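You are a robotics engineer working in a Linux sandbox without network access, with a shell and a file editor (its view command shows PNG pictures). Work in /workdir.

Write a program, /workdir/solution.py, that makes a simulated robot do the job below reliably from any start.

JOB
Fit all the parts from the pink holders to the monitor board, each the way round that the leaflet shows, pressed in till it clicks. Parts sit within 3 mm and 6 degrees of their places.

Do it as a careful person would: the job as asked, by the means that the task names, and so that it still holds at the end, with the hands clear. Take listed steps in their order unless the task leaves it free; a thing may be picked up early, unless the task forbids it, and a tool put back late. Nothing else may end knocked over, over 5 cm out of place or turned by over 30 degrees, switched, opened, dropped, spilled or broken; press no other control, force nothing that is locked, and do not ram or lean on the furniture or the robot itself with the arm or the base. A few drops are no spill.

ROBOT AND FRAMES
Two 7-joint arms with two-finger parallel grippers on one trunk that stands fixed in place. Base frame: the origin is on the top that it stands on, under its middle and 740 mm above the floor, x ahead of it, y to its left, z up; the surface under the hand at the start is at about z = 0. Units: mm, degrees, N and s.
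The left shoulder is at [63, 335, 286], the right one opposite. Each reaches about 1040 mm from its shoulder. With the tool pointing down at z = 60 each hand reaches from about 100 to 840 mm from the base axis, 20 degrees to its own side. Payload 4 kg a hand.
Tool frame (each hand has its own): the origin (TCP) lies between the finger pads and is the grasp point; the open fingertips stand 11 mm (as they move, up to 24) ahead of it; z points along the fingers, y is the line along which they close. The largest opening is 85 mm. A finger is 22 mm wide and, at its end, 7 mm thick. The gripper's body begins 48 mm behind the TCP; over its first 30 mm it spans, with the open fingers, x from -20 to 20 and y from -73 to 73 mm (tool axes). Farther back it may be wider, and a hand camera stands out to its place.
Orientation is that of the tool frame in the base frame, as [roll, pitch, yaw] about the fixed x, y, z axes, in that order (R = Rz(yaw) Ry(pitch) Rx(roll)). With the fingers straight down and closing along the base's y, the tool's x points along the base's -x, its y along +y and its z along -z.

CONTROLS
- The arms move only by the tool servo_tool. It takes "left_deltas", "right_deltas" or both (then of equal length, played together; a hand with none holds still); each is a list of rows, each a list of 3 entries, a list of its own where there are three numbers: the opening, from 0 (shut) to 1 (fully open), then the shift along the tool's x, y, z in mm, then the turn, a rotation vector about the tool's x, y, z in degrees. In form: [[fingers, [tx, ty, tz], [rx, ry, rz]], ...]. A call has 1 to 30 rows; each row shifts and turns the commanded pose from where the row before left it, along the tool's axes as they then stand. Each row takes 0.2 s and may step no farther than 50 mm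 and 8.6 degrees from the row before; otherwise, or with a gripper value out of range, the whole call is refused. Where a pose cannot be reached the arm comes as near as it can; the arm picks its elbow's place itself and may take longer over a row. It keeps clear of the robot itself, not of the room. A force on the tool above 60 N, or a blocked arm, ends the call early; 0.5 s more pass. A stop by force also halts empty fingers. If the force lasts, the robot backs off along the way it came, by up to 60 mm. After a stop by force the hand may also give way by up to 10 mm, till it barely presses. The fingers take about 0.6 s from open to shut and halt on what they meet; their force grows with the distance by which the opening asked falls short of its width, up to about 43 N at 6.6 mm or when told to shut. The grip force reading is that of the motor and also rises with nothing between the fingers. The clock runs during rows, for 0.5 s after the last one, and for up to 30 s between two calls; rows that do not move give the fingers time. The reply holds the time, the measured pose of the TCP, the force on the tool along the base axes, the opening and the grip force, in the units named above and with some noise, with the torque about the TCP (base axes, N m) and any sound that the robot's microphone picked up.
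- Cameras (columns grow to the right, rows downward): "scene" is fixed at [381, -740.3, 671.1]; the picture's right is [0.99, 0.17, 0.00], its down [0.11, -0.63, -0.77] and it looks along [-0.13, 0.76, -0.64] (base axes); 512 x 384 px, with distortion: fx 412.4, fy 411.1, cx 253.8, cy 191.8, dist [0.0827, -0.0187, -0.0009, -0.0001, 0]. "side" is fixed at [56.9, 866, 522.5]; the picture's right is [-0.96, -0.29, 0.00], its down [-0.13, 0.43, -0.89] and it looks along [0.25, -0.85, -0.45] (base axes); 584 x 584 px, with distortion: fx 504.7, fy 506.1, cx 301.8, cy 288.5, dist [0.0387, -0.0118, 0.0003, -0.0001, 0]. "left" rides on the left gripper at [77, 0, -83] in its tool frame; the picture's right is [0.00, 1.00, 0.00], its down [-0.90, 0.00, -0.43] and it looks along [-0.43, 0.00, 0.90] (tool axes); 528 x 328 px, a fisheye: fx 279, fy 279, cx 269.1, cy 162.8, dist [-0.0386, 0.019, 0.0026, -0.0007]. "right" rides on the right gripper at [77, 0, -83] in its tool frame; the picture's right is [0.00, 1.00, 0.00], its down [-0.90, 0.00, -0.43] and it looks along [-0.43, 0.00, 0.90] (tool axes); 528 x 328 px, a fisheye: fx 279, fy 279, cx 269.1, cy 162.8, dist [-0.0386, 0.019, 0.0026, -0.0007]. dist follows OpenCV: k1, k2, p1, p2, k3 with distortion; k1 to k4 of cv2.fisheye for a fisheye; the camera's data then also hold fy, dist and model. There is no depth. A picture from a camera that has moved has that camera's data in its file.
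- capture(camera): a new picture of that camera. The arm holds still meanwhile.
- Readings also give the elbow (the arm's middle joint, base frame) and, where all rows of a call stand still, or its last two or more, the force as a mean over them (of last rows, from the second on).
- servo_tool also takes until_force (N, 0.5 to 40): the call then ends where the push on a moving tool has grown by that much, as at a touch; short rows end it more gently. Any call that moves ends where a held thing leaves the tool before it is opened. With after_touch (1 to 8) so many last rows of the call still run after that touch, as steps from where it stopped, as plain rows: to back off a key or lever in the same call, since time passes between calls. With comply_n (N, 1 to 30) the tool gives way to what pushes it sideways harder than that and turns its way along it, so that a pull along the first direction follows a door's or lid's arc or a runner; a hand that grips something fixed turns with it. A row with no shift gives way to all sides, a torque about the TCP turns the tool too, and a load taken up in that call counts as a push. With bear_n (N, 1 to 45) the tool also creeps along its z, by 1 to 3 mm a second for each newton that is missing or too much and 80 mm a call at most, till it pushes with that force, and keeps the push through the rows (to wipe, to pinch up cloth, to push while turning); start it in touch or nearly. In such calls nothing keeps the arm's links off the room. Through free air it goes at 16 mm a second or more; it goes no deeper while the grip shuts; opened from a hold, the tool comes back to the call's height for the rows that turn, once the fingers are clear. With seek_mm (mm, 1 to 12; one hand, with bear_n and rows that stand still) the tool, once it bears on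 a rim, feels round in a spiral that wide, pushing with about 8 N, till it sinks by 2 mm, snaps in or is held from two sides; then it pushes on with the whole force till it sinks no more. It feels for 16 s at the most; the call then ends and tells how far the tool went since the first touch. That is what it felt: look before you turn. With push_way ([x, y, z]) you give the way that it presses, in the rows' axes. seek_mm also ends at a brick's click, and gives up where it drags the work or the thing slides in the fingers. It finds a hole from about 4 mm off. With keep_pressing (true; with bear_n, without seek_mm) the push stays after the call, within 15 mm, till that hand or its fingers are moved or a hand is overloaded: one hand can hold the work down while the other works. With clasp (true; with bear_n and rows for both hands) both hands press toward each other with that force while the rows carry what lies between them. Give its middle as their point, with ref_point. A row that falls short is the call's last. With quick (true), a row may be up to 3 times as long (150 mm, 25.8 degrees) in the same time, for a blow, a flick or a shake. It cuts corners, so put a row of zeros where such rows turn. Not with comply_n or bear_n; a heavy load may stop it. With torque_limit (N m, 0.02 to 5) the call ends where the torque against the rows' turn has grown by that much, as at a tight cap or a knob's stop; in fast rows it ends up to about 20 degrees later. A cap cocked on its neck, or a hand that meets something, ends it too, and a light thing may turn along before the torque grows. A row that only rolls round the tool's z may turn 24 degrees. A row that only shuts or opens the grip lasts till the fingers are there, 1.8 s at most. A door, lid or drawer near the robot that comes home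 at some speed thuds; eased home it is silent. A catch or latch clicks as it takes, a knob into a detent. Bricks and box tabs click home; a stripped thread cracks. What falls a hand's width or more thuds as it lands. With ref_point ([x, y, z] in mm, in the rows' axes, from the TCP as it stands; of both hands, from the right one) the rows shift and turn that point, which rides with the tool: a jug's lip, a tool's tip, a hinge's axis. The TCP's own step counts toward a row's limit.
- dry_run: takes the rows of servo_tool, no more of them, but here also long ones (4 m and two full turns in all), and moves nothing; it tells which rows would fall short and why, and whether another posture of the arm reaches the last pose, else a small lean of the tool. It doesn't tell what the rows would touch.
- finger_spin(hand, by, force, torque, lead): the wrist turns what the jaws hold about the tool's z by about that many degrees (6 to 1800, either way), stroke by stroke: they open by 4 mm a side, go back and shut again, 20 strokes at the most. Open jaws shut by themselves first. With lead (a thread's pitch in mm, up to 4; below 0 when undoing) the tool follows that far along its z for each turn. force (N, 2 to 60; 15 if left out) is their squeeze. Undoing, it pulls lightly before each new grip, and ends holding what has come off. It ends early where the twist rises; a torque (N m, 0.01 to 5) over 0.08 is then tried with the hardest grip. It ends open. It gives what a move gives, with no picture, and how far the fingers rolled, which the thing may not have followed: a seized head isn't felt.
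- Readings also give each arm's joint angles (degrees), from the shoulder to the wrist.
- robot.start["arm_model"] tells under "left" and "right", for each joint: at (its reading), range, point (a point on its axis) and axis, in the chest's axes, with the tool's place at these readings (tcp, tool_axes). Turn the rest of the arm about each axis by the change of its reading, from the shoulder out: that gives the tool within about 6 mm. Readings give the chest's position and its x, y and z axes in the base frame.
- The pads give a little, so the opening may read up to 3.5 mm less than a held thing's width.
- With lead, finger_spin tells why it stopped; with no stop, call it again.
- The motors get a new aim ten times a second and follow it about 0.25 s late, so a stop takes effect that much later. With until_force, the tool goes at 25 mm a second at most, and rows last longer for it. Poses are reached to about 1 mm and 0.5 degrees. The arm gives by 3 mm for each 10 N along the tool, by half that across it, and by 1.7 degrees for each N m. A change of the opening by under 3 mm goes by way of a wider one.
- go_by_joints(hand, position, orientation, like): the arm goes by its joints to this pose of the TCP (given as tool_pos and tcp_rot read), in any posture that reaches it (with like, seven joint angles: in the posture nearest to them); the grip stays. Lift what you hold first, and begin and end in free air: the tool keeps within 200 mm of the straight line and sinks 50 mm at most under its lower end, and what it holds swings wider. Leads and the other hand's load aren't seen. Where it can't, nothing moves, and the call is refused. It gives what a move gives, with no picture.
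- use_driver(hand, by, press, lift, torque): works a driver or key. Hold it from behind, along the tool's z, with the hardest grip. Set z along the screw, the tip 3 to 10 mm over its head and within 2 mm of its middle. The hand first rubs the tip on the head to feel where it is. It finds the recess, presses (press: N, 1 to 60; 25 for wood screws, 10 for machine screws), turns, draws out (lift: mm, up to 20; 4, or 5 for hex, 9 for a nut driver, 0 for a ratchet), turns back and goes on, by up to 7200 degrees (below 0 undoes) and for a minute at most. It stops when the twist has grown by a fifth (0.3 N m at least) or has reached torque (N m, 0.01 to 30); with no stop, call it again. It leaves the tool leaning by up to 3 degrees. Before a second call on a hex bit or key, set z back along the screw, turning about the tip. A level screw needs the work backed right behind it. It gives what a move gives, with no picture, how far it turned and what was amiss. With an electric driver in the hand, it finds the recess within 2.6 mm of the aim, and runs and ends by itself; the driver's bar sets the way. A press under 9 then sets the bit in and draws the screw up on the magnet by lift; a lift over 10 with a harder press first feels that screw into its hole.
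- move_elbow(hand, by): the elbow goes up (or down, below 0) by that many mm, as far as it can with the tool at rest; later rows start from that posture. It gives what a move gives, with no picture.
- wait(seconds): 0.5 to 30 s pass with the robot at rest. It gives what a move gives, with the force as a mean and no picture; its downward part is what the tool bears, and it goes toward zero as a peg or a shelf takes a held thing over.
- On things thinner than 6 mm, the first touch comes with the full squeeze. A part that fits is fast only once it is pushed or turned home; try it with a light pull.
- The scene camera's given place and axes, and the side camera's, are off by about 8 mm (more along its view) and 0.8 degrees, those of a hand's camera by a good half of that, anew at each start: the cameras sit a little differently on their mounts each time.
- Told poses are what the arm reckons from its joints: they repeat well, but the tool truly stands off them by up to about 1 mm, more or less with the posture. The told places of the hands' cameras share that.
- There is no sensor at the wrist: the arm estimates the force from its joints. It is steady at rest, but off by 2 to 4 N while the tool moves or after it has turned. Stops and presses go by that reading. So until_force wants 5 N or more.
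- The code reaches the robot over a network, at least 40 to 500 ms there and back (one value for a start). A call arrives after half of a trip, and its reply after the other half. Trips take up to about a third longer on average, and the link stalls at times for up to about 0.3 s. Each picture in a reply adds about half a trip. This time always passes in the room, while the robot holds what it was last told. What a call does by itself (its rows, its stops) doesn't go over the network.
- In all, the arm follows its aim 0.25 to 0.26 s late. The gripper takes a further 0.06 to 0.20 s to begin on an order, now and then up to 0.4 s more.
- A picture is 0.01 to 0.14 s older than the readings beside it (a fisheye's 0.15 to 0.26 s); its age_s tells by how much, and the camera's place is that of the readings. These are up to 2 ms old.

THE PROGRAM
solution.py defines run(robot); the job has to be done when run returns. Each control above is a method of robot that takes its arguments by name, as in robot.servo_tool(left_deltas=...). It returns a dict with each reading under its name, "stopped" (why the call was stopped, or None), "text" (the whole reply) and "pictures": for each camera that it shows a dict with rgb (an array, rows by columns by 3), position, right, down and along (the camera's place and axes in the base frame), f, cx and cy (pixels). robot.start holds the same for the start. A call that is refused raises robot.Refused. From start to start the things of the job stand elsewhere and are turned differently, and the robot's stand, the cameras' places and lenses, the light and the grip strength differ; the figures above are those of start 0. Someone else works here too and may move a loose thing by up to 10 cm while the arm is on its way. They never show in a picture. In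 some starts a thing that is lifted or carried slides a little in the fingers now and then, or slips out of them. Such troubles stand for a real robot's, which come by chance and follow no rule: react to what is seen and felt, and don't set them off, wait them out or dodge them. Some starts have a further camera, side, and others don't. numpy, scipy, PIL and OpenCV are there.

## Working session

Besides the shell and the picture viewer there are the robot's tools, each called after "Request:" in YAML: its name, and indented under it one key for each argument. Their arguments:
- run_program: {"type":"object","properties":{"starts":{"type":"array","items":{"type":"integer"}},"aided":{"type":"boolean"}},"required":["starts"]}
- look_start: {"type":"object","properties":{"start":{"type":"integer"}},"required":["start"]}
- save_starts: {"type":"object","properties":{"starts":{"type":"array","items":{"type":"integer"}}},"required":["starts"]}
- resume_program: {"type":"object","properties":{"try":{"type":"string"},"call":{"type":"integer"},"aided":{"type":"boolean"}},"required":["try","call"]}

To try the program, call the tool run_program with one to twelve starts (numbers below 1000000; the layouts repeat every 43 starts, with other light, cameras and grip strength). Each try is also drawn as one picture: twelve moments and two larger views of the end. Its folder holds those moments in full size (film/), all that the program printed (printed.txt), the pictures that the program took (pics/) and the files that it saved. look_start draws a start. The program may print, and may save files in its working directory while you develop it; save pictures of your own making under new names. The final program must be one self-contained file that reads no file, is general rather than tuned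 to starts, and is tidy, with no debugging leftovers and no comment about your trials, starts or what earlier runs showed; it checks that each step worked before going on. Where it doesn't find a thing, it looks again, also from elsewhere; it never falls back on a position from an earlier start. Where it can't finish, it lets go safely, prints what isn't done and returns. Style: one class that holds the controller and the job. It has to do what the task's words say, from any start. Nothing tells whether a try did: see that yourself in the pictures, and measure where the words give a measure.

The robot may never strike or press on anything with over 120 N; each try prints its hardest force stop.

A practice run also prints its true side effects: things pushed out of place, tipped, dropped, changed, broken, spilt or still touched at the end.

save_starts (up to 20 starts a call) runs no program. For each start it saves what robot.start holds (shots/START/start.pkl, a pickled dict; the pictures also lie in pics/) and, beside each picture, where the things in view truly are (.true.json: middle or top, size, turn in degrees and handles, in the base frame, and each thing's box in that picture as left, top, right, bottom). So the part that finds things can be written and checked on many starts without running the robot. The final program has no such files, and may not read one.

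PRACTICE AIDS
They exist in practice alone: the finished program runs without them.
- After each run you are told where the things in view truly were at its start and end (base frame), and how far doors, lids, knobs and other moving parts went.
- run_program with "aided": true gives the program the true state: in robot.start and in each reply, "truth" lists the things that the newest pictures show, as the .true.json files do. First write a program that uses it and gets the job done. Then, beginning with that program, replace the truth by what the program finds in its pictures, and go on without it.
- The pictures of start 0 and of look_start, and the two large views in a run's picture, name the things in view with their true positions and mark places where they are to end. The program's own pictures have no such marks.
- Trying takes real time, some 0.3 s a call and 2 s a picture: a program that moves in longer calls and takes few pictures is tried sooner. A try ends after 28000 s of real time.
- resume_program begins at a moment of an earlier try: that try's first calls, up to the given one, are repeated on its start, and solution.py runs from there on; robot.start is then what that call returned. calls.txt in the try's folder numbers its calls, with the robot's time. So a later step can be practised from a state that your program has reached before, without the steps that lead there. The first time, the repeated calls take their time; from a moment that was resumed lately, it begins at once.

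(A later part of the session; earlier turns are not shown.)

```bash
cd /workdir && cat src/g_job.py | sed -n 1,340p
```

```text
# ---------------------------------------------------------------- the controller and the job

# For the left hand; the right one takes their mirror images.
PARKING = 180, 600, 320
SURVEY_POINTS = (230, 400, 260), (440, 390, 305), (380, 230, 240), (220, 170, 240), (330, 40, 240)
BOARD_VIEWS = (-90, 0, 230), (-170, -10, 190), (-20, 20, 200), (-90, 25, 185)
SPOTTING_ORDER = 'display', 'controller', 'clock', 'card', 'buzzer', 'relay', 'green plug', 'orange plug', 'knob', \
    'red fuse', 'yellow fuse'
ATTEMPTS = 16


class BoardAssembly:
    """Moves the arms, keeps a model of the bench, and fits the parts. Whatever goes wrong raises RuntimeError."""

    def __init__(self, robot):
        self.robot, self.readings, self.clicked = robot, robot.start, False
        self.random = np.random.default_rng(0)
        self.openings = dict.fromkeys(SIDES, FULL_OPENING)
        self.parked, self.pressed, self.fitted = set(), set(), set()
        self.tints = {hand: table_tint(robot.start['pictures'][hand]['rgb']) for hand in SIDES}
        self.mounts, self.table_colours = {}, {}
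        self.board = self.bench = self.leaflet = self.held = None
        self.holders, self.loose, self.surveys, self.doubtful = [], [], 0, True
        self.room = room_among([(model('stand'), np.eye(4)), (model('unseen'), np.eye(4))])

    # ------------------------------------------------------------ moving

    def command(self, control, **arguments):
        """Runs a control, and tells why it stopped early if it did."""
        self.readings = getattr(self.robot, control)(**arguments)
        heard, stopped = self.readings.get('heard', ''), self.readings['stopped']
        if 'snap' in heard or 'pop' in heard:
            self.clicked = heard.rfind('snap') > heard.rfind('pop')
        if self.held and stopped and 'left the tool' in stopped:
            self.lose_part()
        return stopped

    def tool(self, hand):
        turn = Rotation.from_euler('xyz', self.readings[f'{hand}_tcp_rot'], degrees=True)
        return pose(self.readings[f'{hand}_tool_pos'], turn.as_rotvec(degrees=True))

    def joints(self, hand):
        return np.array(self.readings[f'{hand}_joint angles'])

    def bulk(self, hand):
        """Points all over a hand and what it holds, in its tool frame."""
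        points = hand_points(round(self.openings[hand]), 12)
        if self.held and self.held.hand == hand:
            return np.vstack([points, apply(inverse(self.held.tool), shell(SHAPES[self.held.kind], 6))])
        return points

    def servo(self, hand, steps, **options):
        fingers = self.openings[hand] / FULL_OPENING
        rows = [[fingers, list(map(float, shift)), list(map(float, turn))] for shift, turn in steps]
        return self.command('servo_tool', **{f'{hand}_deltas': rows}, **options)

    def stand(self, hand, count, **options):
        return self.servo(hand, [((0, 0, 0), (0, 0, 0))] * count, **options)

    def set_fingers(self, hand, opening):
        if opening != self.openings[hand]:
            self.openings[hand] = opening
            self.stand(hand, 5)

    def glide(self, hand, goal, step=15, **options):
        """Goes straight to a tool pose, and tells whether it stopped on the way."""
        change = inverse(self.tool(hand)) @ goal
        shift, turn = change[:3, 3], rotation_of(change)
        count = min(28, math.ceil(max(np.linalg.norm(shift) / step, np.linalg.norm(turn) / 3, 1)))
        steps = [(shift @ pose(turn=turn * index / count)[:3, :3] / count, turn / count) for index in range(count)]
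        return self.servo(hand, steps + [((0, 0, 0), (0, 0, 0))] * (1 if options else 2), **options)

    def feel_to(self, hand, goal, slack):
        """Goes gently to a tool pose; something must not stop it more than the slack short of it."""
        for _ in range(3):
            before = math.dist(self.tool(hand)[:3, 3], goal[:3, 3])
            self.glide(hand, goal, 5, until_force=7)
            left = math.dist(self.tool(hand)[:3, 3], goal[:3, 3])
            if left < slack:
                return
            if before - left < 1.5:
                break
        self.doubtful = True
        raise RuntimeError('something is in the way')

    def rise(self, hand, *more_points):
        """Draws a hand up till it is free to travel."""
        points, here = np.vstack([self.bulk(hand), *more_points]), self.tool(hand)
        if clearance(self.room.travel, apply(here, points)) < 2:
            above = lifted(here, points, self.room) if self.held else pose_above(here, points, self.room)
            way = above[:3, 3] - here[:3, 3]
            self.glide(hand, pose(way * min(1, 150 / np.linalg.norm(way))) @ here, 10)

    def hop(self, hand, joints, tool, halvings=2):
        """Turns all joints evenly to a posture; where the robot declines, in two halves."""
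        angles = Rotation.from_matrix(tool[:3, :3]).as_euler('xyz', degrees=True)
        try:
            if self.command('go_by_joints', hand=hand, position=tool[:3, 3].tolist(), orientation=angles.tolist(),
                            like=joints.tolist()):
                self.doubtful = True
                raise RuntimeError('the arm was stopped on its way')
        except self.robot.Refused:
            if not halvings:
                raise
            middle = (self.joints(hand) + joints) / 2
            self.hop(hand, middle, arm_at(hand, middle)[0][0], halvings - 1)
            self.hop(hand, joints, tool, halvings - 1)

    def reaches(self, hand, goal, below=None, opening=None):
        """Takes a hand round everything to a tool pose, if it can, in a posture fit to go on to the pose below."""
        below, opening, refused = goal if below is None else below, opening or self.openings[hand], []
        if not len(postures_over(hand, goal, below, self.room)[0]):
            return False
        self.rise(hand, hand_points(round(opening), 12))
        self.set_fingers(hand, opening)
        self.parked.discard(hand)
        for count in (0, 12, 24, 24, 40):
            route = plan_route(hand, (self.joints(hand), self.tool(hand)), goal, below, self.bulk(hand), self.room,
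                               refused, self.random.normal(0, 25, (count, 7)))
            if not route:
                if count and self.tool(hand)[2, 3] < 200:
                    self.glide(hand, pose((0, 0, 50)) @ self.tool(hand), 10, until_force=10)
                continue
            try:
                for joints, tool in route:
                    self.hop(hand, joints, tool)
                return True
            except self.robot.Refused:
                if math.dist(self.tool(hand)[:3, 3], goal[:3, 3]) < 50 and angle_between(self.tool(hand), goal) < 20:
                    self.glide(hand, goal, 5, until_force=7)
                    return math.dist(self.tool(hand)[:3, 3], goal[:3, 3]) < 3
                refused.append(joints)
        return False

    def travel(self, hand, goal, below=None, opening=None):
        if not self.reaches(hand, goal, below, opening):
            raise RuntimeError('the arm finds no way')

    def travel_to_easiest(self, hand, goals):
        def effort(goal):
            joints, costs = clear_postures(hand, goal, self.room)
            return (costs + joint_gap(joints, self.joints(hand)) / 60).min(initial=np.inf)

        if not any(self.reaches(hand, goal) for goal in sorted(goals, key=effort)[:3]):
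            raise RuntimeError('the arm finds no way')

    def park(self, hand):
        if hand not in self.parked:
            place = np.multiply(PARKING, (1, SIDES[hand], 1))
            self.travel_to_easiest(hand, [yawed(yaw, place) @ DOWN for yaw in range(0, 360, 45)])
            self.parked.add(hand)

    def make_way_for(self, hand):
        self.park(OTHER[hand])

    # ------------------------------------------------------------ looking

    def look(self, hand):
        """A view from a hand's camera, with its colours balanced on the table."""
        self.command('wait', seconds=0.5)
        picture = self.robot.capture(camera=hand)['pictures'][hand]
        colour = table_colour(picture['rgb'], self.tints[hand])
        if colour is not None:
            self.table_colours[hand] = colour
        gain = np.float32(MATERIALS['table'][0]) / np.float32(self.table_colours.get(hand, MATERIALS['table'][0]))
        rgb = np.minimum(picture['rgb'] * gain, 255 * gain.min())
        turn = Rotation.from_matrix(np.transpose([picture[axis] for axis in ('right', 'down', 'along')]))
        return SimpleNamespace(
            pose=pose(picture['position'], turn.as_rotvec(degrees=True)) @ self.mounts.get(hand, np.eye(4)),
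            rgb=rgb, smooth=np.sqrt(cv2.GaussianBlur(rgb, (0, 0), 0.5) + 8), dist=picture['dist'],
            focal=np.array([picture['f'], picture['fy']]), centre=np.array([picture['cx'], picture['cy']]),
            fingers=(body(finger_solids(self.readings[f'{hand}_opening'])), self.tool(hand)))

    def look_from(self, hand, tools):
        """Views from those of the tool poses that the hand can reach."""
        self.make_way_for(hand)
        views, opening = [], self.openings[hand] if self.held else FULL_OPENING
        for tool in tools:
            tool = lifted(tool, np.vstack([self.bulk(hand), hand_points(round(opening), 12)]), self.room)
            if self.reaches(hand, tool, opening=opening):
                views.append(self.look(hand))
        return views

    def board_views(self, hand):
        return self.look_from(hand, [facing(self.board[:3, 3] + (0, 0, 15), yaw * SIDES[hand], pitch, distance)
                                     for yaw, pitch, distance in BOARD_VIEWS])

    def things(self, without=None):
        """All that is known to be on the bench, as (shape, pose)."""
        return [(model('stand'), np.eye(4)), (model('bench'), self.board), (model('leaflet'), self.leaflet),
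                (model('board'), self.board), *self.holders, *self.fitted_things(),
                *((model(part.kind), part.place) for part in self.others(without))]

    def others(self, part):
        return [other for other in self.loose if other is not part]

    def neighbours(self, part, reach):
        return [other for other in self.others(part) if math.dist(other.place[:3, 3], part.place[:3, 3]) < reach]

    def seat(self, step):
        return self.board @ pose(STEPS[step][1])

    def fitted_things(self, without=None):
        return [(model(KINDS[step]), self.seat(step)) for step in self.fitted if step != without]

    def unfitted(self):
        return [step for step in range(len(STEPS)) if step not in self.fitted]

    def ground(self):
        return height_map([(model('board'), self.board), *self.holders])

    def refit_board(self, views, reaches, things=()):
        """Updates the board's pose, and gives it as these views show it; None if they don't."""
        seen, share = fit_edges(views, model('board'), self.board, (5, 5, 1, 0.3, 0.3, 3), reaches,
                                [*self.fitted_things(), *things], 2.5)
        if share < 0.3:
            return None
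        self.board = yawed(math.degrees(math.atan2(seen[1, 0], seen[0, 0])), seen[:3, 3] * (1, 1, 0))
        return seen

    def survey(self):
        """Looks over the whole bench, each time from other places, and finds all that is on it."""
        by_hand, swing = {}, min(self.surveys, 1)
        self.surveys += 1
        for hand, side in SIDES.items():
            by_hand[hand] = self.look_from(hand, [
                yawed(-90 * side + swing * self.random.uniform(-35, 35),
                      np.add((x, y * side + 30, z), swing * self.random.uniform(-30, 30, 3))) @ DOWN
                for x, y, z in SURVEY_POINTS])
        views = by_hand['left'] + by_hand['right']
        self.find_fixtures(views)
        for hand in reversed(SIDES):
            if hand not in self.mounts:
                self.calibrate(hand, by_hand[hand])
        self.find_fixtures(views)
        if self.refit_board(best_views(views, self.board[:3, 3], [], 4), (9, 7, 5, 3, 2, 1.5)) is None:
            raise RuntimeError('the board does not show clearly')
        self.loose, self.holders = [], []
        self.holders = find_holders(views, self.things())
        ground = self.ground()
        for step in sorted(self.unfitted(), key=lambda step: SPOTTING_ORDER.index(KINDS[step])):
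            part = (spot_part(views, KINDS[step], self.bench, ground, self.things())
                    or find_in_socket(views, KINDS[step], self.seat(step), self.things()))
            if part:
                self.loose.append(part)
        self.room, self.doubtful = room_among(self.things()), False

    def find_fixtures(self, views):
        bare, board = mosaic(views, bench_grid(2.5), set(), [])[TABLE], find_board(views)
        leaflet = None if board is None else find_leaflet(views, bare, board)
        if leaflet is None:
            raise RuntimeError('the board or the leaflet is not in sight')
        self.board, self.leaflet, self.bench = board, leaflet, find_bench(bare)
        self.room = room_among(self.things())

    def calibrate(self, hand, views):
        mount, board, count = calibrate(views + self.board_views(hand), self.board)
        if count < 3:
            raise RuntimeError(f'the {hand} camera cannot be calibrated')
        self.mounts[hand], self.board = mount, board

    def inspect(self, part, step=None):
        """Looks at a part closely from three sides, and corrects its pose and its neighbours'."""
        near, turn = apply(part.place, model(part.kind).centre), self.random.uniform(0, 30)
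        self.room = room_among(self.things())
        plans = {hand: plan_views(hand, self.joints(hand), near, self.room, self.things(part), turn) for hand in SIDES}
        hand = min(SIDES, key=lambda hand: plans[hand][1] + (hand in self.parked))
        views = self.look_from(hand, plans[hand][0])
        doubtful, self.doubtful = self.doubtful, True
        if not views:
            raise RuntimeError('it cannot be looked at')
        for index, (shape, place) in enumerate(self.holders):
            if (np.abs(apply(inverse(place), near)[:2]) < (120, 170)).all():
                place, share = fit_edges(views, shape, place, LEVEL, (4, 3, 2, 1.5), self.things(), 3)
                if share < 0.25:
                    raise RuntimeError('a holder has moved')
                self.holders[index] = shape, place
        by_board = (np.abs(apply(inverse(self.board), near)[:2]) < (160, 120)).all()
        if by_board and self.refit_board(views, (4, 3, 2, 1.5)) is None:
            raise RuntimeError('the board has moved')
        others, socketed = self.things(part), None
        if step is not None and sits(part, self.seat(step), 10):
            socketed = find_in_socket(views, part.kind, self.seat(step), others)
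        seen = (fit_part(views, part.kind, near, self.ground(), others) if part.quality else
                spot_part(views, part.kind, self.bench, self.ground(), others))
        if socketed and (step in self.pressed or not seen or seen.quality < socketed.quality + 0.3):
            seen = socketed
        elif not seen or seen.quality < 0.65 or seen.edges < 0.4:
            raise RuntimeError('it is not where it was')
        part.place, part.quality = seen.place, seen.quality
        for other in self.neighbours(part, 90):
            seen = track(views, other.kind, other.place, (1.5, 1.5, 1, 3, 3, 3), self.things(other))
            other.place = seen.place if seen.edges > 0.4 else other.place
        self.doubtful = doubtful

    def see_held_part(self, view):
        """Corrects the grip by where the view shows the part between the fingers."""
        held, tool = self.held, self.tool(self.held.hand)
        spread = 1.5, 0.5, 0.8, 1, 5, 0.01 if held.kind in ROUND else 1
        seen = track([view], held.kind, tool @ inverse(held.tool), spread, self.things(), tool[:3, :3])
        if seen.edges < 0.25:
            raise RuntimeError('it does not show clearly between the fingers')
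        held.tool = inverse(seen.place) @ tool

    def find_pins(self):
        """Turns the buzzer's underside toward the other hand's camera, which tells how its pins stand."""
        held, side, other = self.held, SIDES[self.held.hand], OTHER[self.held.hand]
        place = pose((self.board[0, 3] + 50, 30 * side, 110), (-90 * side, 0, 0))
        self.travel_to_easiest(held.hand, [lifted(spun @ held.tool, self.bulk(held.hand), self.room)
                                           for spun in equivalent(place, 12)])
        self.check_hold()
        views = []
        for aside in (8, -8, 16, -16, 24, -24):
            if len(views) < 2 and self.reaches(other, facing(self.held_place()[:3, 3], (90 + aside) * side, -52, 155)):
                views.append(self.look(other))
        self.park(other)
        if not views:
            raise RuntimeError('its pins cannot be looked at')
        held.tool = yawed(-pin_spin(views, self.held_place())) @ held.tool

    # ------------------------------------------------------------ handling

    def choose_grip(self, part, seat, tolls):
        """A grip that takes the part to its seat, else one that takes it to a better place; and which it is."""
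        kind, room = part.kind, room_among(self.things(part))
        source = site(kind, part.place, room, 63, 60)
        target = None if seat is None else site(kind, seat, room, 46, 30, kind == 'buzzer')
        grip = target and plan_grip(kind, source, target, tolls)
        if grip:
            return grip, True
        spots = free_spots(self.bench, room_among(self.things()), part.place[:3, 3], 3)
        return plan_detour(kind, source, target, tolls, resting_places(kind, spots), room), False

    def pick_up(self, part, grip):
        hand, below = grip.hand, grip.source @ grip.tool
        self.make_way_for(hand)
        self.travel(hand, pose_above(below, hand_points(round(grip.opening), 12), self.room), below, grip.opening)
        spread = 2, 2, 0.01, 0.01, 0.01, 0.01 if part.kind in ROUND else 1
```

```bash
cd /workdir && cat src/g_job.py | sed -n 340,660p
```

```text
        spread = 2, 2, 0.01, 0.01, 0.01, 0.01 if part.kind in ROUND else 1
        seen = track([self.look(hand)], part.kind, grip.source, spread, self.things(part))
        if seen.edges < 0.3 or math.dist(seen.place[:3, 3], grip.source[:3, 3]) > 5:
            self.doubtful = True
            raise RuntimeError('it has moved')
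        below = seen.place @ grip.tool
        self.feel_to(hand, pose(way_out(below) * 30) @ below, 3)
        self.feel_to(hand, below, 2)
        if np.ptp(apply(seen.place, hull(part.kind))[:, 2]) < 8:
            self.glide(hand, pose((0, 0, -5)) @ below, 0.7, until_force=5)
            if lowest(part.kind, seen.place) > 2.5:
                self.glide(hand, pose((0, 0, 1.2)) @ self.tool(hand))
        self.set_fingers(hand, carrying(grip.width))
        if not -2 < self.readings[f'{hand}_opening'] - grip.width < 3:
            self.set_fingers(hand, grip.opening)
            raise RuntimeError('the fingers missed it')
        grip.tool, self.held = inverse(seen.place) @ self.tool(hand), grip
        self.loose = self.others(part)
        self.room = room_among(self.things())
        self.rise(hand)
        self.check_hold()

    def check_hold(self):
        hand = self.held.hand
        if self.readings[f'{hand}_opening'] < min(self.openings[hand] + 1.2, self.held.width - 2.5):
            self.lose_part()

    def lose_part(self):
        """Notes that the held part lies somewhere under the hand."""
        self.loose.insert(0, SimpleNamespace(kind=self.held.kind, place=self.place_below(), quality=0))
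        self.held = None
        raise RuntimeError('it slipped out of the fingers')

    def placing(self, place):
        """The cost of putting the held part at a place, and how far the fingers may open there."""
        tool = pose((0, 0, 1.5)) @ place @ self.held.tool
        if np.isinf(leaning_cost(tool, 70, 40)):
            return np.inf, 0
        leeway = np.linspace(0, 1, 3).repeat([1, 14, 14])[:, None] * np.vstack([(0, 0, 0), sphere(14), sphere(14)])
        costs, openings = hold_costs(tool, self.held.width, 2 * leeway, self.room)
        costs = costs[list(SIDES).index(self.held.hand)] + 3 * np.linalg.norm(leeway, axis=1)
        return costs.min() + leaning_cost(tool, 70, 40), openings[costs.argmin()]

    def carry_over(self, places):
        """Carries the held part to over the best of some places, and gives that place's index."""
        costs = [self.placing(place)[0] + math.dist(place[:3, 3], self.held_place()[:3, 3]) / 200 for place in places]
        if np.isinf(min(costs)):
            raise RuntimeError('the hand has no room to put it there')
        hand, below = self.held.hand, places[np.argmin(costs)] @ self.held.tool
        self.travel(hand, lifted(below, self.bulk(hand), self.room), below)
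        self.check_hold()
        return int(np.argmin(costs))

    def let_go(self, opening):
        hand, self.held = self.held.hand, None
        self.set_fingers(hand, opening)
        self.room = room_among(self.things())
        self.rise(hand)

    def held_place(self):
        return self.tool(self.held.hand) @ inverse(self.held.tool)

    def place_below(self):
        """The pose that the held part would have if it were lowered straight onto what is under it."""
        place = self.held_place()
        return pose((0, 0, height_at(self.room.heights, place[:3, 3]) - lowest(self.held.kind, place))) @ place

    def lower(self, place):
        """Lowers the held part till it touches at a place, and lets go."""
        held, opening = self.held, self.placing(place)[1] or opening_for(self.held.width, 6)
        self.glide(held.hand, pose((0, 0, 8)) @ place @ held.tool, 5, until_force=7)
        self.glide(held.hand, pose((0, 0, -1)) @ place @ held.tool, 1, until_force=5)
        self.loose.insert(0, SimpleNamespace(kind=held.kind, place=self.held_place(), quality=0))
        self.let_go(opening)

    def put_down(self, places):
        self.lower(places[self.carry_over(places)])

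    def put_aside(self):
        """Gets rid of the held part gently, on the bare bench or where it came from."""
        held = self.held
        self.rise(held.hand)
        self.make_way_for(held.hand)
        places = resting_places(held.kind, free_spots(self.bench, self.room, self.tool(held.hand)[:3, 3], 2))
        places = [place for place in places if np.isfinite(self.placing(place)[0])]
        self.put_down(places or [held.source])

    def aim(self, seat):
        """From a new picture, the tool pose at which the held part would sit in its seat."""
        held, view = self.held, self.look(self.held.hand)
        self.check_hold()
        self.see_held_part(view)
        board = self.refit_board([view], (6, 4, 2.5, 1.5), [(model(held.kind), self.held_place())])
        if board is None:
            self.doubtful = True
            raise RuntimeError('the board has moved')
        return pose(apply(board, seat[:3, 3]) - apply(self.board, seat[:3, 3])) @ self.board @ seat @ held.tool

    def downward(self, hand):
        """Straight down, in a hand's tool axes."""
        return (-self.tool(hand)[2, :3]).tolist()

    def bear_down(self, hand, force, count=8, **options):
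        self.stand(hand, count, bear_n=force, push_way=self.downward(hand), **options)

    def note_click(self, step):
        self.pressed = self.pressed | {step} if self.clicked else self.pressed - {step}

    def straighten(self, seated):
        """Turns a held part that has not clicked yet about its pin tips, back to how it is to sit."""
        hand, tips = self.held.hand, inverse(self.held.tool)[:3, 3]
        if not self.clicked and angle_between(self.tool(hand), seated) > 1.5:
            self.glide(hand, pose(apply(self.tool(hand), tips) - apply(seated, tips)) @ seated)

    def press(self, seated, depth):
        """Feels the held part into its socket and presses ever harder till it clicks, then fully home."""
        hand, self.clicked = self.held.hand, False
        self.glide(hand, pose((0, 0, -1.5)) @ seated, 1, until_force=6)
        for force, seeking in ((9, False), (11, True), (14, False), (18, False), (22, False)):
            *astray, sunk = seated[:3, 3] - self.tool(hand)[:3, 3] + (0, 0, depth)
            if self.clicked or sunk > depth + 3 or force > 11 and (sunk < 1.2 or math.hypot(*astray) > 4.5):
                break
            if not seeking:
                self.bear_down(hand, force)
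            elif sunk < 2.5:
                self.bear_down(hand, force, 3, seek_mm=3)
                self.straighten(seated)
        if self.clicked and self.tool(hand)[2, 3] > seated[2, 3] + 0.5:
            self.bear_down(hand, 11)

    def touch(self, hand, tool, above):
        """Brings the shut fingertips down, from so far above, to where a tool pose has them on something."""
        self.make_way_for(hand)
        self.travel(hand, lifted(tool, hand_points(1, 12), self.room), tool, 1)
        self.feel_to(hand, pose((0, 0, above)) @ tool, 3)
        self.glide(hand, pose((0, 0, -2.5)) @ tool, 1, until_force=5)

    def drag(self, part):
        """Draws a part into the open under the shut fingertips, and tells whether there was a way to."""
        room, points = room_among(self.things(part)), apply(part.place, shell(SHAPES[part.kind], 2))
        tops = [points[points[:, 2] > points[:, 2].max() - 1].mean(0),
                *self.random.choice(points[points[:, 2] > points[:, 2].max() - 2.5], 4)]
        for top, way in itertools.product(tops, ways_to_drag(part, self.bench, room, self.random)[:6]):
            plan = plan_touch(top, way, (0, 20, -20, 40, -40), room)
            if plan:
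                hand, tool = plan
                self.touch(hand, tool, 8)
                self.servo(hand, [(way @ tool[:3, :3] / 15, (0, 0, 0))] * 15, bear_n=5, push_way=self.downward(hand))
                part.place, part.quality = pose(way) @ part.place, 0
                self.room = room_among(self.things())
                self.rise(hand)
                return True
        return False

    def settle(self, part, step):
        """Presses with the shut fingers on a part that stands in its socket, and tells whether it then sits well."""
        top = apply(self.seat(step), (0, 0, 100 - cast(model(part.kind), (0, 0, 100), DOWN[None, :3, 2])[0][0]))
        plan = plan_touch(top, np.zeros(3), (0,), room_among(self.things(part)))
        if plan:
            (hand, seated), self.clicked = plan, step in self.pressed
            self.touch(hand, seated, 12)
            for force in (10, 16, 22, 28):
                self.bear_down(hand, force)
                height = self.tool(hand)[2, 3] - seated[2, 3]
                if height < (1.5 if self.clicked else -1.5):
                    break
            self.rise(hand)
            self.note_click(step)
            if height < -4:
                self.doubtful = True
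                raise RuntimeError('its socket is empty')
            self.inspect(part, step)
        return step in self.pressed and sits(part, self.seat(step))

    def verify(self, views, steps, slack):
        """Counts the parts of these steps as loose again unless they have clicked and show in their seats."""
        if not views or self.refit_board(views, (6, 4, 2.5, 1.5)) is None:
            self.doubtful = True
            raise RuntimeError('the board does not show where it was')
        for step in steps:
            seat = self.seat(step)
            seen = find_in_socket(views, KINDS[step], seat, [(model('board'), self.board), *self.fitted_things(step)])
            if step not in self.pressed or not seen or not sits(seen, seat, slack):
                self.fitted.remove(step)
                self.loose.insert(0, SimpleNamespace(kind=KINDS[step], place=seen.place if seen else seat, quality=1))

    def insert(self, step):
        """Takes the held part to its seat and presses it in; one that goes in only halfway is left standing there."""
        held, seat = self.held, pose(STEPS[step][1])
        hand, depth = held.hand, 37 - seat[2, 3] if held.kind == 'knob' else PIN_LENGTH
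        seats = equivalent(seat, 2 if held.kind == 'buzzer' else symmetry(held.kind))
        for _ in range(3):
            if held.kind == 'buzzer':
                self.find_pins()
            seat = seats[self.carry_over(self.board @ seats)]
            seated = self.aim(seat)
            cost, opening = self.placing(self.board @ seat)
            if np.isinf(cost):
                raise RuntimeError('it has slid too far between the fingers')
            self.feel_to(hand, pose((0, 0, depth + 5)) @ seated, 3)
            self.set_fingers(hand, max(0, held.width - 10))
            seated = self.aim(seat)
            self.glide(hand, pose((0, 0, depth + 2.5)) @ seated)
            self.press(seated, depth)
            if self.clicked:
                self.fitted.add(step)
                self.let_go(opening)
                self.note_click(step)
                self.verify([self.look(hand)], [step], 5)
                return
            self.see_held_part(self.look(hand))
            part = SimpleNamespace(kind=held.kind, place=self.held_place(), quality=1)
            if held.kind != 'buzzer' and sits(part, self.board @ seat, depth - 1.5):
                self.loose.insert(0, part)
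                self.let_go(opening)
                raise RuntimeError('it is in its socket but has not clicked')
            self.rise(hand)
            self.set_fingers(hand, carrying(held.width))
        raise RuntimeError('it does not go in')

    # ------------------------------------------------------------ the job

    def move_neighbour(self, part):
        """Takes away a loose part that leaves the fingers no room."""
        near = self.neighbours(part, 100)
        if not near:
            raise RuntimeError('the fingers cannot get at it')
        other = near[self.random.integers(len(near))]
        self.inspect(other)
        grip = self.choose_grip(other, None, np.zeros((len(SIDES), len(grips(other.kind)))))[0]
        if not grip:
            raise RuntimeError('the fingers cannot get at it or its neighbour')
        self.pick_up(other, grip)
        self.put_down([grip.target])

    def attempt(self, step, tolls):
        """One go at fitting a part or, where no grip allows that, at making it possible.

        The tolls, by hand and group of grips, grow for what has been tried, most for a hand that got no hold.
        """
        kind = KINDS[step]
        self.empty_hand()
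        if self.doubtful or all(part.kind != kind for part in self.loose):
            self.survey()
        parts = [part for part in self.loose if part.kind == kind]
        if not parts:
            raise RuntimeError('it is not in sight')
        part = min(parts, key=lambda part: math.dist(part.place[:3, 3], self.seat(step)[:3, 3]) > 10)
        self.inspect(part, step)
        if sits(part, self.seat(step), 8) and self.settle(part, step):
            self.loose = self.others(part)
            self.fitted.add(step)
            return
        self.pressed.discard(step)
        grip, direct = self.choose_grip(part, self.seat(step), tolls)
        if not grip:
            if not self.drag(part):
                self.move_neighbour(part)
            tolls /= 2
            return
        tolls[grip.key] += tolls[grip.key] - tolls[grip.key[0]].min() + 0.7
        tolls[grip.key[0]] += 2
        self.pick_up(part, grip)
        tolls[grip.key[0]] -= 2
        if direct:
            self.insert(step)
        else:
            self.put_down([grip.target])

    def review(self, slack):
        if self.doubtful:
            self.survey()
        self.verify(self.board_views(min(SIDES, key=lambda hand: hand in self.parked)), sorted(self.fitted), slack)

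    def succeeds(self, what, action, *arguments):
        """Tells whether an action ran to its end, and reports why if it did not."""
        try:
            action(*arguments)
        except Exception as trouble:
            print(f'{what}: {trouble}')
            return False
        return True

    def fit(self, step):
        """Tries till a step's part is in its seat, and tells whether it is."""
        kind = KINDS[step]
        tolls = np.zeros((len(SIDES), len(grips(kind))))
        for _ in range(ATTEMPTS):
            if step not in self.fitted:
                self.succeeds(kind, self.attempt, step, tolls)
        return step in self.fitted

    def fit_in_order(self):
        return all(self.fit(step) for step in range(len(STEPS)))

    def empty_hand(self):
        if self.held:
            self.succeeds('putting a part aside', self.put_aside)
        if self.held:
            self.succeeds('setting a part down', self.lower, self.place_below())

    def run(self):
        self.fit_in_order()
        for slack in (2.7, 4.5):
            if self.unfitted() or self.succeeds('last look', self.review, slack) and not self.unfitted():
                break
            self.fit_in_order()
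        self.empty_hand()
        for hand in SIDES:
            self.succeeds(f'parking the {hand} hand', self.park, hand)
        missing = ', '.join(KINDS[step] for step in self.unfitted())
        print(f'Not fitted: {missing}.' if missing else 'All parts are fitted.')


def run(robot):
    BoardAssembly(robot).run()
```

```bash
cd /workdir && cat src/f_plan.py
```

```text
# ---------------------------------------------------------------- routes

TRAVEL_FLOOR = 62
ARM_GIRTH = 52 * np.array([(1, 0, 0), (-1, 0, 0), (0, 1, 0), (0, -1, 0), (0, 0, -1)])
# From roomy to tight: margin beside the fingers, opening beyond the part's width, and the cost of so little room.
FITS = (3, 14, 0), (2, 8, 0.25), (1, 4, 1.2)


def room_among(things):
    """Height maps of the things: as they are, for gripping beside them, and for travelling over them."""
    heights = height_map(things)
    tall = widened(heights * (heights > 290), 8)
    return SimpleNamespace(heights=heights, nearby=ndimage.maximum_filter(heights, 81),
                           gripping=[np.maximum(tall, widened(heights, margin)) for margin, _, _ in FITS],
                           travel=np.maximum(widened(heights, 6) + 6, TRAVEL_FLOOR))


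def arm_is_clear(arm, room):
    return clearance(room.travel, (arm[:, :, None] + ARM_GIRTH).reshape(len(arm), -1, 3)) > 0


def clear_postures(hand, tool, room):
    joints, costs = postures(hand, tool)
    clear = arm_is_clear(arm_at(hand, joints)[1], room) if len(joints) else []
    return joints[clear], costs[clear]


def lifted(tool, points, room):
    """The tool's pose raised till its points are free to travel."""
    return pose((0, 0, max(0, 5 - clearance(room.travel, apply(tool, points))))) @ tool


def joint_gap(first, second):
    return np.abs(first - second).max(-1)


def postures_over(hand, above, below, room):
    """The postures at the upper pose from which the hand can go straight to the lower one, with their costs."""
    (joints, costs), (lower, lower_costs) = clear_postures(hand, above, room), clear_postures(hand, below, room)
    onward = np.where(joint_gap(joints[:, None], lower) < 30, lower_costs, np.inf).min(1, initial=np.inf)
    costs = np.maximum(costs, onward)
    order = np.argsort(costs)[:np.isfinite(costs).sum()]
    return joints[order], costs[order]


def hop_is_clear(hand, first, second, points, room):
    """Whether the arm may go from one (joints, tool pose) to another with all joints turning evenly.

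    An arm that begins too near to something may do so, as long as it draws away.
    """
    tools, arm = arm_at(hand, np.linspace(first[0], second[0], int(joint_gap(first[0], second[0]) / 1.5) + 3))
    path = tools[:, :3, 3]
    path += np.linspace(first[1][:3, 3] - path[0], 0, len(path))
    if path[:, 2].min() < path[[0, -1], 2].min() - 35:
        return False
    if np.linalg.norm(path - np.linspace(path[0], path[-1], len(path)), axis=1).max() > 175:
        return False
    girth = arm[:, :, None] + ARM_GIRTH
    hits = (girth[..., 2] < height_at(room.travel, girth)).sum((1, 2))
    if hits[hits.argmin():].any() or hits.max() > hits[0] + 2 * bool(hits[0]):
        return False
    return clearance(room.travel, apply(tools[1:], points)).min() > 0


def plan_route(hand, start, goal, below, points, room, refused, strays):
    """The (joints, tool pose) stops on a short, low and clear way from the start to the goal pose, or None.

    The strays are changes of the joints that lead from either end of the way to further stops worth trying.
    """
    ends, end_costs = postures_over(hand, goal, below, room)
    chosen = []
    for index, joints in enumerate(ends):
        if len(chosen) < 6 and all(joint_gap(joints, ends[other]) > 30 for other in chosen):
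            chosen.append(index)
    if not chosen:
        return None
    ends = ends[chosen]
    stops, tolls = [start] + [(joints, goal) for joints in ends], [0, *(60 * end_costs[chosen])]
    wanted = [(start[0], start[1])] + [(joints, goal) for joints in ends[:3]]
    for end, share in itertools.product(ends[:3], (0.25, 0.5, 0.75)):
        joints = start[0] + share * (end - start[0])
        wanted.append((joints, lifted(arm_at(hand, joints)[0][0], points, room)))
    wanted += [(like, yawed(yaw, (x, y * SIDES[hand], 130)) @ DOWN) for like in (start[0], ends[0])
               for x, y in ((300, 130), (330, 400)) for yaw in range(0, 360, 90)]
    for like, swing in itertools.product((start[0], ends[0]), (15, 40)):
        straight = np.array([swing, 12, 0, 130, like[4], math.copysign(12, like[5]), like[6]])
        wanted.append((straight, arm_at(hand, straight)[0][0]))
    for index, stray in enumerate(strays):
        joints = (start[0] if index % 2 else ends[index // 2 % len(ends)]) + stray
        wanted.append((joints, lifted(arm_at(hand, joints)[0][0], points, room)))
    for (like, tool), rise in itertools.product(wanted, (15, 70, 180)):
        tool = pose((0, 0, rise)) @ tool
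        joints, costs = clear_postures(hand, tool, room)
        if len(joints) and tool[2, 3] < 520 and tool[0, 3] > 0:
            stops.append((joints[(joint_gap(joints, like) + 10 * costs).argmin()], tool))
            tolls.append(30 + max(0, tool[2, 3] - max(start[1][2, 3], goal[2, 3])))
    joints = np.array([stop[0] for stop in stops])
    still_to_go = (joint_gap(joints[:, None], ends) + tolls[1:len(ends) + 1]).min(1)
    still_to_go[1:len(ends) + 1] = 0
    queue, reached = [(0, 0, [0])], set()
    while queue:
        _, cost, route = heapq.heappop(queue)
        last = route[-1]
        if last in reached or len(route) == 2 and any(joint_gap(joints[last], other) < 8 for other in refused):
            continue
        if last and not hop_is_clear(hand, stops[route[-2]], stops[last], points, room):
            continue
        if 1 <= last <= len(ends):
            return [stops[index] for index in route[1:]]
        reached.add(last)
        for index, total in enumerate(cost + joint_gap(joints, joints[last]) + tolls):
            if index not in reached:
                heapq.heappush(queue, (total + still_to_go[index], total, route + [index]))
    return None


def plan_views(hand, joints, point, room, things, turn):
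    """Three tool poses from which a hand's camera sees a point from different sides, and their cost."""
    options, outward = [], unit((point - shoulder(hand)) * (1, 1, 0))
    for yaw, aside, lean in itertools.product(range(0, 360, 30), (-80, -40, 0, 40, 80), (0, 22)):
        tool = pose(turn=lean * np.cross((0, 0, 1), outward)) @ yawed(yaw + turn) @ DOWN
        sight = tool[:3, :3] @ yawed(aside)[:3, :3] @ (-0.5, 0, 0.866)
        tool[:3, 3] = point - 195 * sight - tool[:3, :3] @ CAMERA
        rise = lifted(tool, hand_points(FULL_OPENING, 12), room)[2, 3] - tool[2, 3]
        tool[2, 3] += rise
        eye = apply(tool, CAMERA)
        hidden = any(cast(shape, apply(inverse(place), eye), unit(point - eye)[None] @ place[:3, :3])[0][0]
                     < math.dist(point, eye) - 25 for shape, place in things)
        reachable, costs = clear_postures(hand, tool, room) if rise < 50 and not hidden else ([], [])
        if len(reachable):
            cost = 0.3 * costs[0] + rise / 30 + lean / 40 + (abs(sight[2] + 0.84) / 0.12) ** 2
            options.append((tool, reachable[0], cost, unit(sight * (1, 1, 0))))
    if len(options) < 3:
        return [], np.inf
    tools, stances, costs, sides = (np.array(column) for column in zip(*options))
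    chosen, total = [], 0
    for _ in range(3):
        costs_now = costs + joint_gap(stances, joints) / 120
        index = costs_now.argmin()
        chosen.append(tools[index])
        total, joints = total + costs_now[index], stances[index]
        costs = costs + 3 * np.maximum(0, sides @ sides[index]) ** 2 + 0.3 * (1 + sides @ sides[index])
    return chosen, total


# ---------------------------------------------------------------- grips

def symmetry(kind):
    return 24 if kind in ROUND else 2 if kind in EITHER_WAY else 1


@lru_cache(None)
def grips(kind):
    """The ways to hold a part, grouped by how the tool is turned in the part's frame.

    A group's shifts lead, in the tool's axes, from the part's centre to the TCP. A grip costs little where
    the pads touch a wide patch, well inside their edges and over the part's axis.
    """
    shape, groups = model(kind), []
    points, step = shell(shape.solids, 1) - shape.centre, 1 if min(shape.size) < 6 else 1.5
    sideways = [(yawed(heading), 0) for heading in range(0, 360 // symmetry(kind), 90)]
    endways = [(pose(turn=(roll, 0, 0)), 1) for roll in (90, -90) if kind not in FLAT + ('buzzer',)]
    for (frame, toll), lean in itertools.product(sideways + endways, np.arange(-180, 180, 7.5)):
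        tool = pose(shape.centre) @ frame @ pose(turn=(0, lean, 0)) @ DOWN
        local = points @ tool[:3, :3]
        width = 2 * local[:, 1].max()
        face = min((local[side * local[:, 1] > width / 2 - 0.25] for side in (1, -1)), key=len) * (1, 0, 1)
        face = face[np.linspace(0, len(face) - 1, min(len(face), 157)).astype(int)]
        reach, first = min(np.abs(face[:, 0]).max() + 9, 22), face[:, 2].min() - tip(width)
        shifts = np.array([(x, 0, first + z) for x in spaced(-reach, reach, 1.3 * step)
                           for z in np.arange(1, 28, step)])
        pad = face - shifts[:, None]
        inside = np.minimum(11 - np.abs(pad[..., 0]), tip(width) - pad[..., 2])
        weight = np.clip(inside / 1.5, 1e-9, 1)
        weight /= weight.sum(1, keepdims=True)
        middle = weight @ face
        spread = np.sqrt(np.maximum(0, weight @ (face ** 2).sum(1) - (middle ** 2).sum(1)))
        lever = np.linalg.norm((middle @ tool[:3, :3].T)[:, :2], axis=1)
        costs = (0.04 * np.maximum(0, 8 - inside.max(1)) ** 2 + 3 / (spread + 0.5) + 1.5 * (lever / (spread + 1)) ** 2
                 + 0.3 * ((middle - shifts)[:, 0] / 11) ** 2 + width / 80 + toll)
        keep = (inside.max(1) > 1.2) & (costs < 5 + toll) & (local[:, 2].min() - shifts[:, 2] > tip(width) - 48)
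        if keep.any():
            groups.append(SimpleNamespace(tool=tool, lean=lean, width=width, shifts=shifts[keep], costs=costs[keep]))
    return groups


def way_out(tool):
    """The direction nearest to straight up in which the open fingers slide off a part."""
    return unit((0, 0, 1) - tool[2, 1] * tool[:3, 1])


def opening_for(width, extra):
    return min(FULL_OPENING, math.ceil(width + extra))


def carrying(width):
    """The opening to ask for that holds a part without flinging it out."""
    return max(width - 3.5, 4.6) if width > 6 else 0


def finger_room(tool, width, shifts, room):
    """For each shift of a tool pose, the cost of the room round the hand and the opening that fits there."""
    costs, openings, offsets = np.full(len(shifts), np.inf), np.zeros(len(shifts)), shifts @ tool[:3, :3].T
    steps = (0,) if abs(tool[2, 1]) < 0.1 else (0, 10, 25)

    def gaps(points, heights, chosen):
        points = np.vstack([apply(tool, points) + step * way_out(tool) for step in steps])
        points = points[points[:, 2] + offsets[:, 2].min() < height_at(room.nearby, points) + 3]
        return clearance(heights, points + offsets[chosen, None])

    shut = gaps(pad_points(width), room.gripping[-1], slice(None))
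    for (_, extra, toll), heights in zip(FITS, room.gripping):
        chosen, opening = np.flatnonzero(np.isinf(costs) & (shut > 0.7)), opening_for(width, extra)
        if len(chosen):
            gap = np.minimum(shut[chosen], gaps(hand_points(opening, 4), heights, chosen))
            costs[chosen] = np.where(gap > 0.7, toll + 0.1 * np.maximum(0, 2.5 - gap) ** 2, np.inf)
            openings[chosen] = opening
    return costs, openings


def pose_above(tool, points, room):
    """The pose from which the fingers come down on a part, and to which they go back."""
    above = tool
    for _ in range(3):
        above = pose(way_out(tool) * (lifted(above, points, room)[2, 3] - above[2, 3]) / way_out(tool)[2]) @ above
    return above


def hold_costs(tool, width, shifts, room):
    """By hand and shift, what it costs to come down to a tool pose and to go up again; and the openings."""
    tight, openings = finger_room(tool, width, shifts, room)
    awkward = np.full(len(SIDES), np.inf)
    if np.isfinite(tight).any():
        below = tool @ pose(np.median(shifts[tight < tight.min() + 1], 0))
        above = pose((0, 0, 20)) @ pose_above(below, hand_points(opening_for(width, 14), 12), room)
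        if above[2, 3] - below[2, 3] < 150:
            awkward = [postures_over(hand, above, below, room)[1].min(initial=np.inf) for hand in SIDES]
    return tight + 0.3 * np.array(awkward)[:, None], openings


def equivalent(place, count):
    return np.array([place @ yawed(angle) for angle in range(0, 360, 360 // count)])


def sits(part, seat, height=3):
    """Whether a part stands in its socket the right way round, no higher than so much above its seat."""
    seats = equivalent(seat, 90 if part.kind in ROUND else symmetry(part.kind))
    askew = min(angle_between(part.place, place) for place in seats)
    offset = apply(part.place, model(part.kind).centre) - apply(seat, model(part.kind).centre)
    return askew < 3 + height and np.linalg.norm(offset[:2]) < 0.5 + height / 2 and abs(offset[2]) < height


def leaning_cost(tools, steepest, dislike):
    """The cost of a tool's tilt, and of the slant of the line along which its fingers close."""
    tilt = np.degrees(np.arccos(np.clip(-tools[..., 2, 2], -1, 1)))
    slant = np.degrees(np.arcsin(np.minimum(1, np.abs(tools[..., 2, 1]))))
    return np.where((tilt < steepest) & (slant < 35), (tilt / dislike) ** 2 + (slant / 20) ** 2, np.inf)


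def site(kind, place, room, steepest, dislike, unknown_spin=False):
    """What it costs to hold a part at a place with the tool tilted by no more than the steepest angle.

    The costs of a group of grips, by equivalent pose of the part, hand and shift, are worked out on demand.
    With an unknown spin, the place has to suit the part however its pins turn out to stand.
    """
    groups, places = grips(kind), equivalent(place, symmetry(kind))
    tools = places @ np.array([group.tool for group in groups])[:, None]
    leaning = leaning_cost(tools, steepest, dislike)

    @lru_cache(None)
    def costs(index):
        group = groups[index]
        total = np.full((len(places), len(SIDES), len(group.shifts)), np.inf)
        openings = np.zeros((len(places), len(group.shifts)))
        for variant in np.flatnonzero(np.isfinite(leaning[index])):
            total[variant], openings[variant] = hold_costs(tools[index, variant], group.width, group.shifts, room)
        if unknown_spin:
            total = np.minimum(*np.split(total, 2)).max(0)
        return total + leaning[index, :, None, None], openings

    return SimpleNamespace(places=places, least=leaning.min(1), costs=costs)


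def plan_grip(kind, source, target, tolls, limit=14):
    """The best grip that suits two sites, or None. The tolls are further costs by hand and group."""
    groups, best = grips(kind), None
    bounds = source.least + target.least + tolls.min(0) + [group.costs.min() for group in groups]
    for index in np.argsort(bounds):
        if bounds[index] + 0.3 > limit:
            break
        group, (taking, openings) = groups[index], source.costs(index)
        if np.isinf(taking).all():
            continue
        giving = target.costs(index)[0]
        total = taking.min(0) + giving.min(0) + group.costs + tolls[:, index, None]
        if total.min() < limit:
            limit, (side, shift) = total.min(), np.unravel_index(total.argmin(), total.shape)
            first, second = taking[:, side, shift].argmin(), giving[:, side, shift].argmin()
            best = SimpleNamespace(
                kind=kind, cost=limit, hand=list(SIDES)[side], key=(side, index), width=group.width,
                tool=group.tool @ pose(group.shifts[shift]), opening=openings[first, shift],
                source=source.places[first], target=target.places[second])
    return best


def free_spots(bench, room, near, count):
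    """Places on the bare bench with room all round, the roomiest and nearest first."""
    grid = bench_grid(2.5)
    space = 2.5 * ndimage.distance_transform_edt(np.pad(bench & (height_at(room.heights, grid) == 0), 1))[1:-1, 1:-1]
    score = np.minimum(space, 70) - 0.04 * np.linalg.norm(grid - near, axis=2) - 0.2 * np.maximum(0, 200 - grid[..., 0])
    spots = []
    for _ in range(count):
        spots.append(grid.reshape(-1, 3)[score.argmax()])
        score[np.linalg.norm(grid - spots[-1], axis=2) < 110] = -1e3
    return spots


def resting_places(kind, spots):
    """Poses in which a part could be put down at these spots, the upright ones first.

    A flat part may also be let go on its edge, leaning so that it tips onto its pins.
    """
    turns = resting_turns(kind)[::2]
    turns = turns[(turns[:, 2, 2] > -0.2) & ((turns[:, 2, 2] < 0.99) | (kind not in TOP_HEAVY))]
    turns = distinct(kind, turns, turns[:, 2, 2], 60)
    if kind in FLAT:
        leaning = turns_with([(x, y, 0.27) for x, y in ((1, 0), (-1, 0), (0, 1), (0, -1))])
        turns = np.vstack([turns[turns[:, 2, 2] > 0.6], leaning[::2]])
    places = np.array([pose(spot - turn[:3, :3] @ model(kind).centre) @ turn for turn in turns for spot in spots])
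    places[:, 2, 3] -= lowest(kind, places)
    return places


def plan_detour(kind, source, seat, tolls, places, room):
    """A grip that moves a part to one of the places: if it can be, to one from which a grip reaches the seat."""
    best, least, found = None, np.inf, 0
    for place in places:
        rest = site(kind, place, room, 63, 50)
        first = plan_grip(kind, source, rest, tolls)
        if first:
            second = plan_grip(kind, rest, seat, 0 * tolls) if seat else first
            total = first.cost + 1.5 * (second.cost if second else 50)
            best, least = (first, total) if total < least else (best, least)
            found += second is not None
        if found == 6:
            break
    return best


def plan_touch(point, way, leans, room):
    """The hand and the tool pose at which the shut fingertips best bear on a point and can go a way on; or None."""
    best, least = None, np.inf
    for yaw, lean in itertools.product(range(0, 360, 30), leans):
        turn = yawed(yaw) @ pose(turn=(0, lean, 0)) @ DOWN
        tool = pose(point) @ turn @ pose((11 * np.sign(round(turn[2, 0], 3)), 0, -tip(1)))
        costs = np.max([hold_costs(pose(share * way + (0, 0, 1)) @ tool, 0, np.zeros((1, 3)), room)[0][:, 0]
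                        for share in (0, 0.5, 1)], 0) + leaning_cost(tool, 70, 40)
        if costs.min() < least:
            best, least = (list(SIDES)[costs.argmin()], tool), costs.min()
    return best


def ways_to_drag(part, bench, room, random):
    """The level shifts along which a part can slide, those that lead to most room first."""
    points = apply(part.place, shell(SHAPES[part.kind], 3))
    points += 2.5 * unit((points.mean(0) - points) * (1, 1, 0))
    ways = np.array([apply(yawed(yaw), (length, 0, 0)) for yaw in range(0, 360, 15) for length in (20, 45)])
    around = points.mean(0) + ways[:, None] + sphere(600) * 90
    cells = np.clip((around[..., :2] - bench_grid(2.5)[0, 0, :2]) / 2.5, 0, np.subtract(bench.shape, 1)).astype(int)
    hindrance = np.sqrt(np.minimum(height_at(room.heights, around), 100)) + 10 * ~bench[cells[..., 0], cells[..., 1]]
    crowding = (hindrance / (10 + 90 * np.linalg.norm(sphere(600)[:, :2], axis=1)) ** 2).sum(1)
    return [way for way in ways[np.argsort(crowding * random.uniform(1, 1.1, len(ways)))]
            if clearance(room.heights, points + np.linspace(0.3, 1, 8)[:, None, None] * way).min() > -1.5]
```

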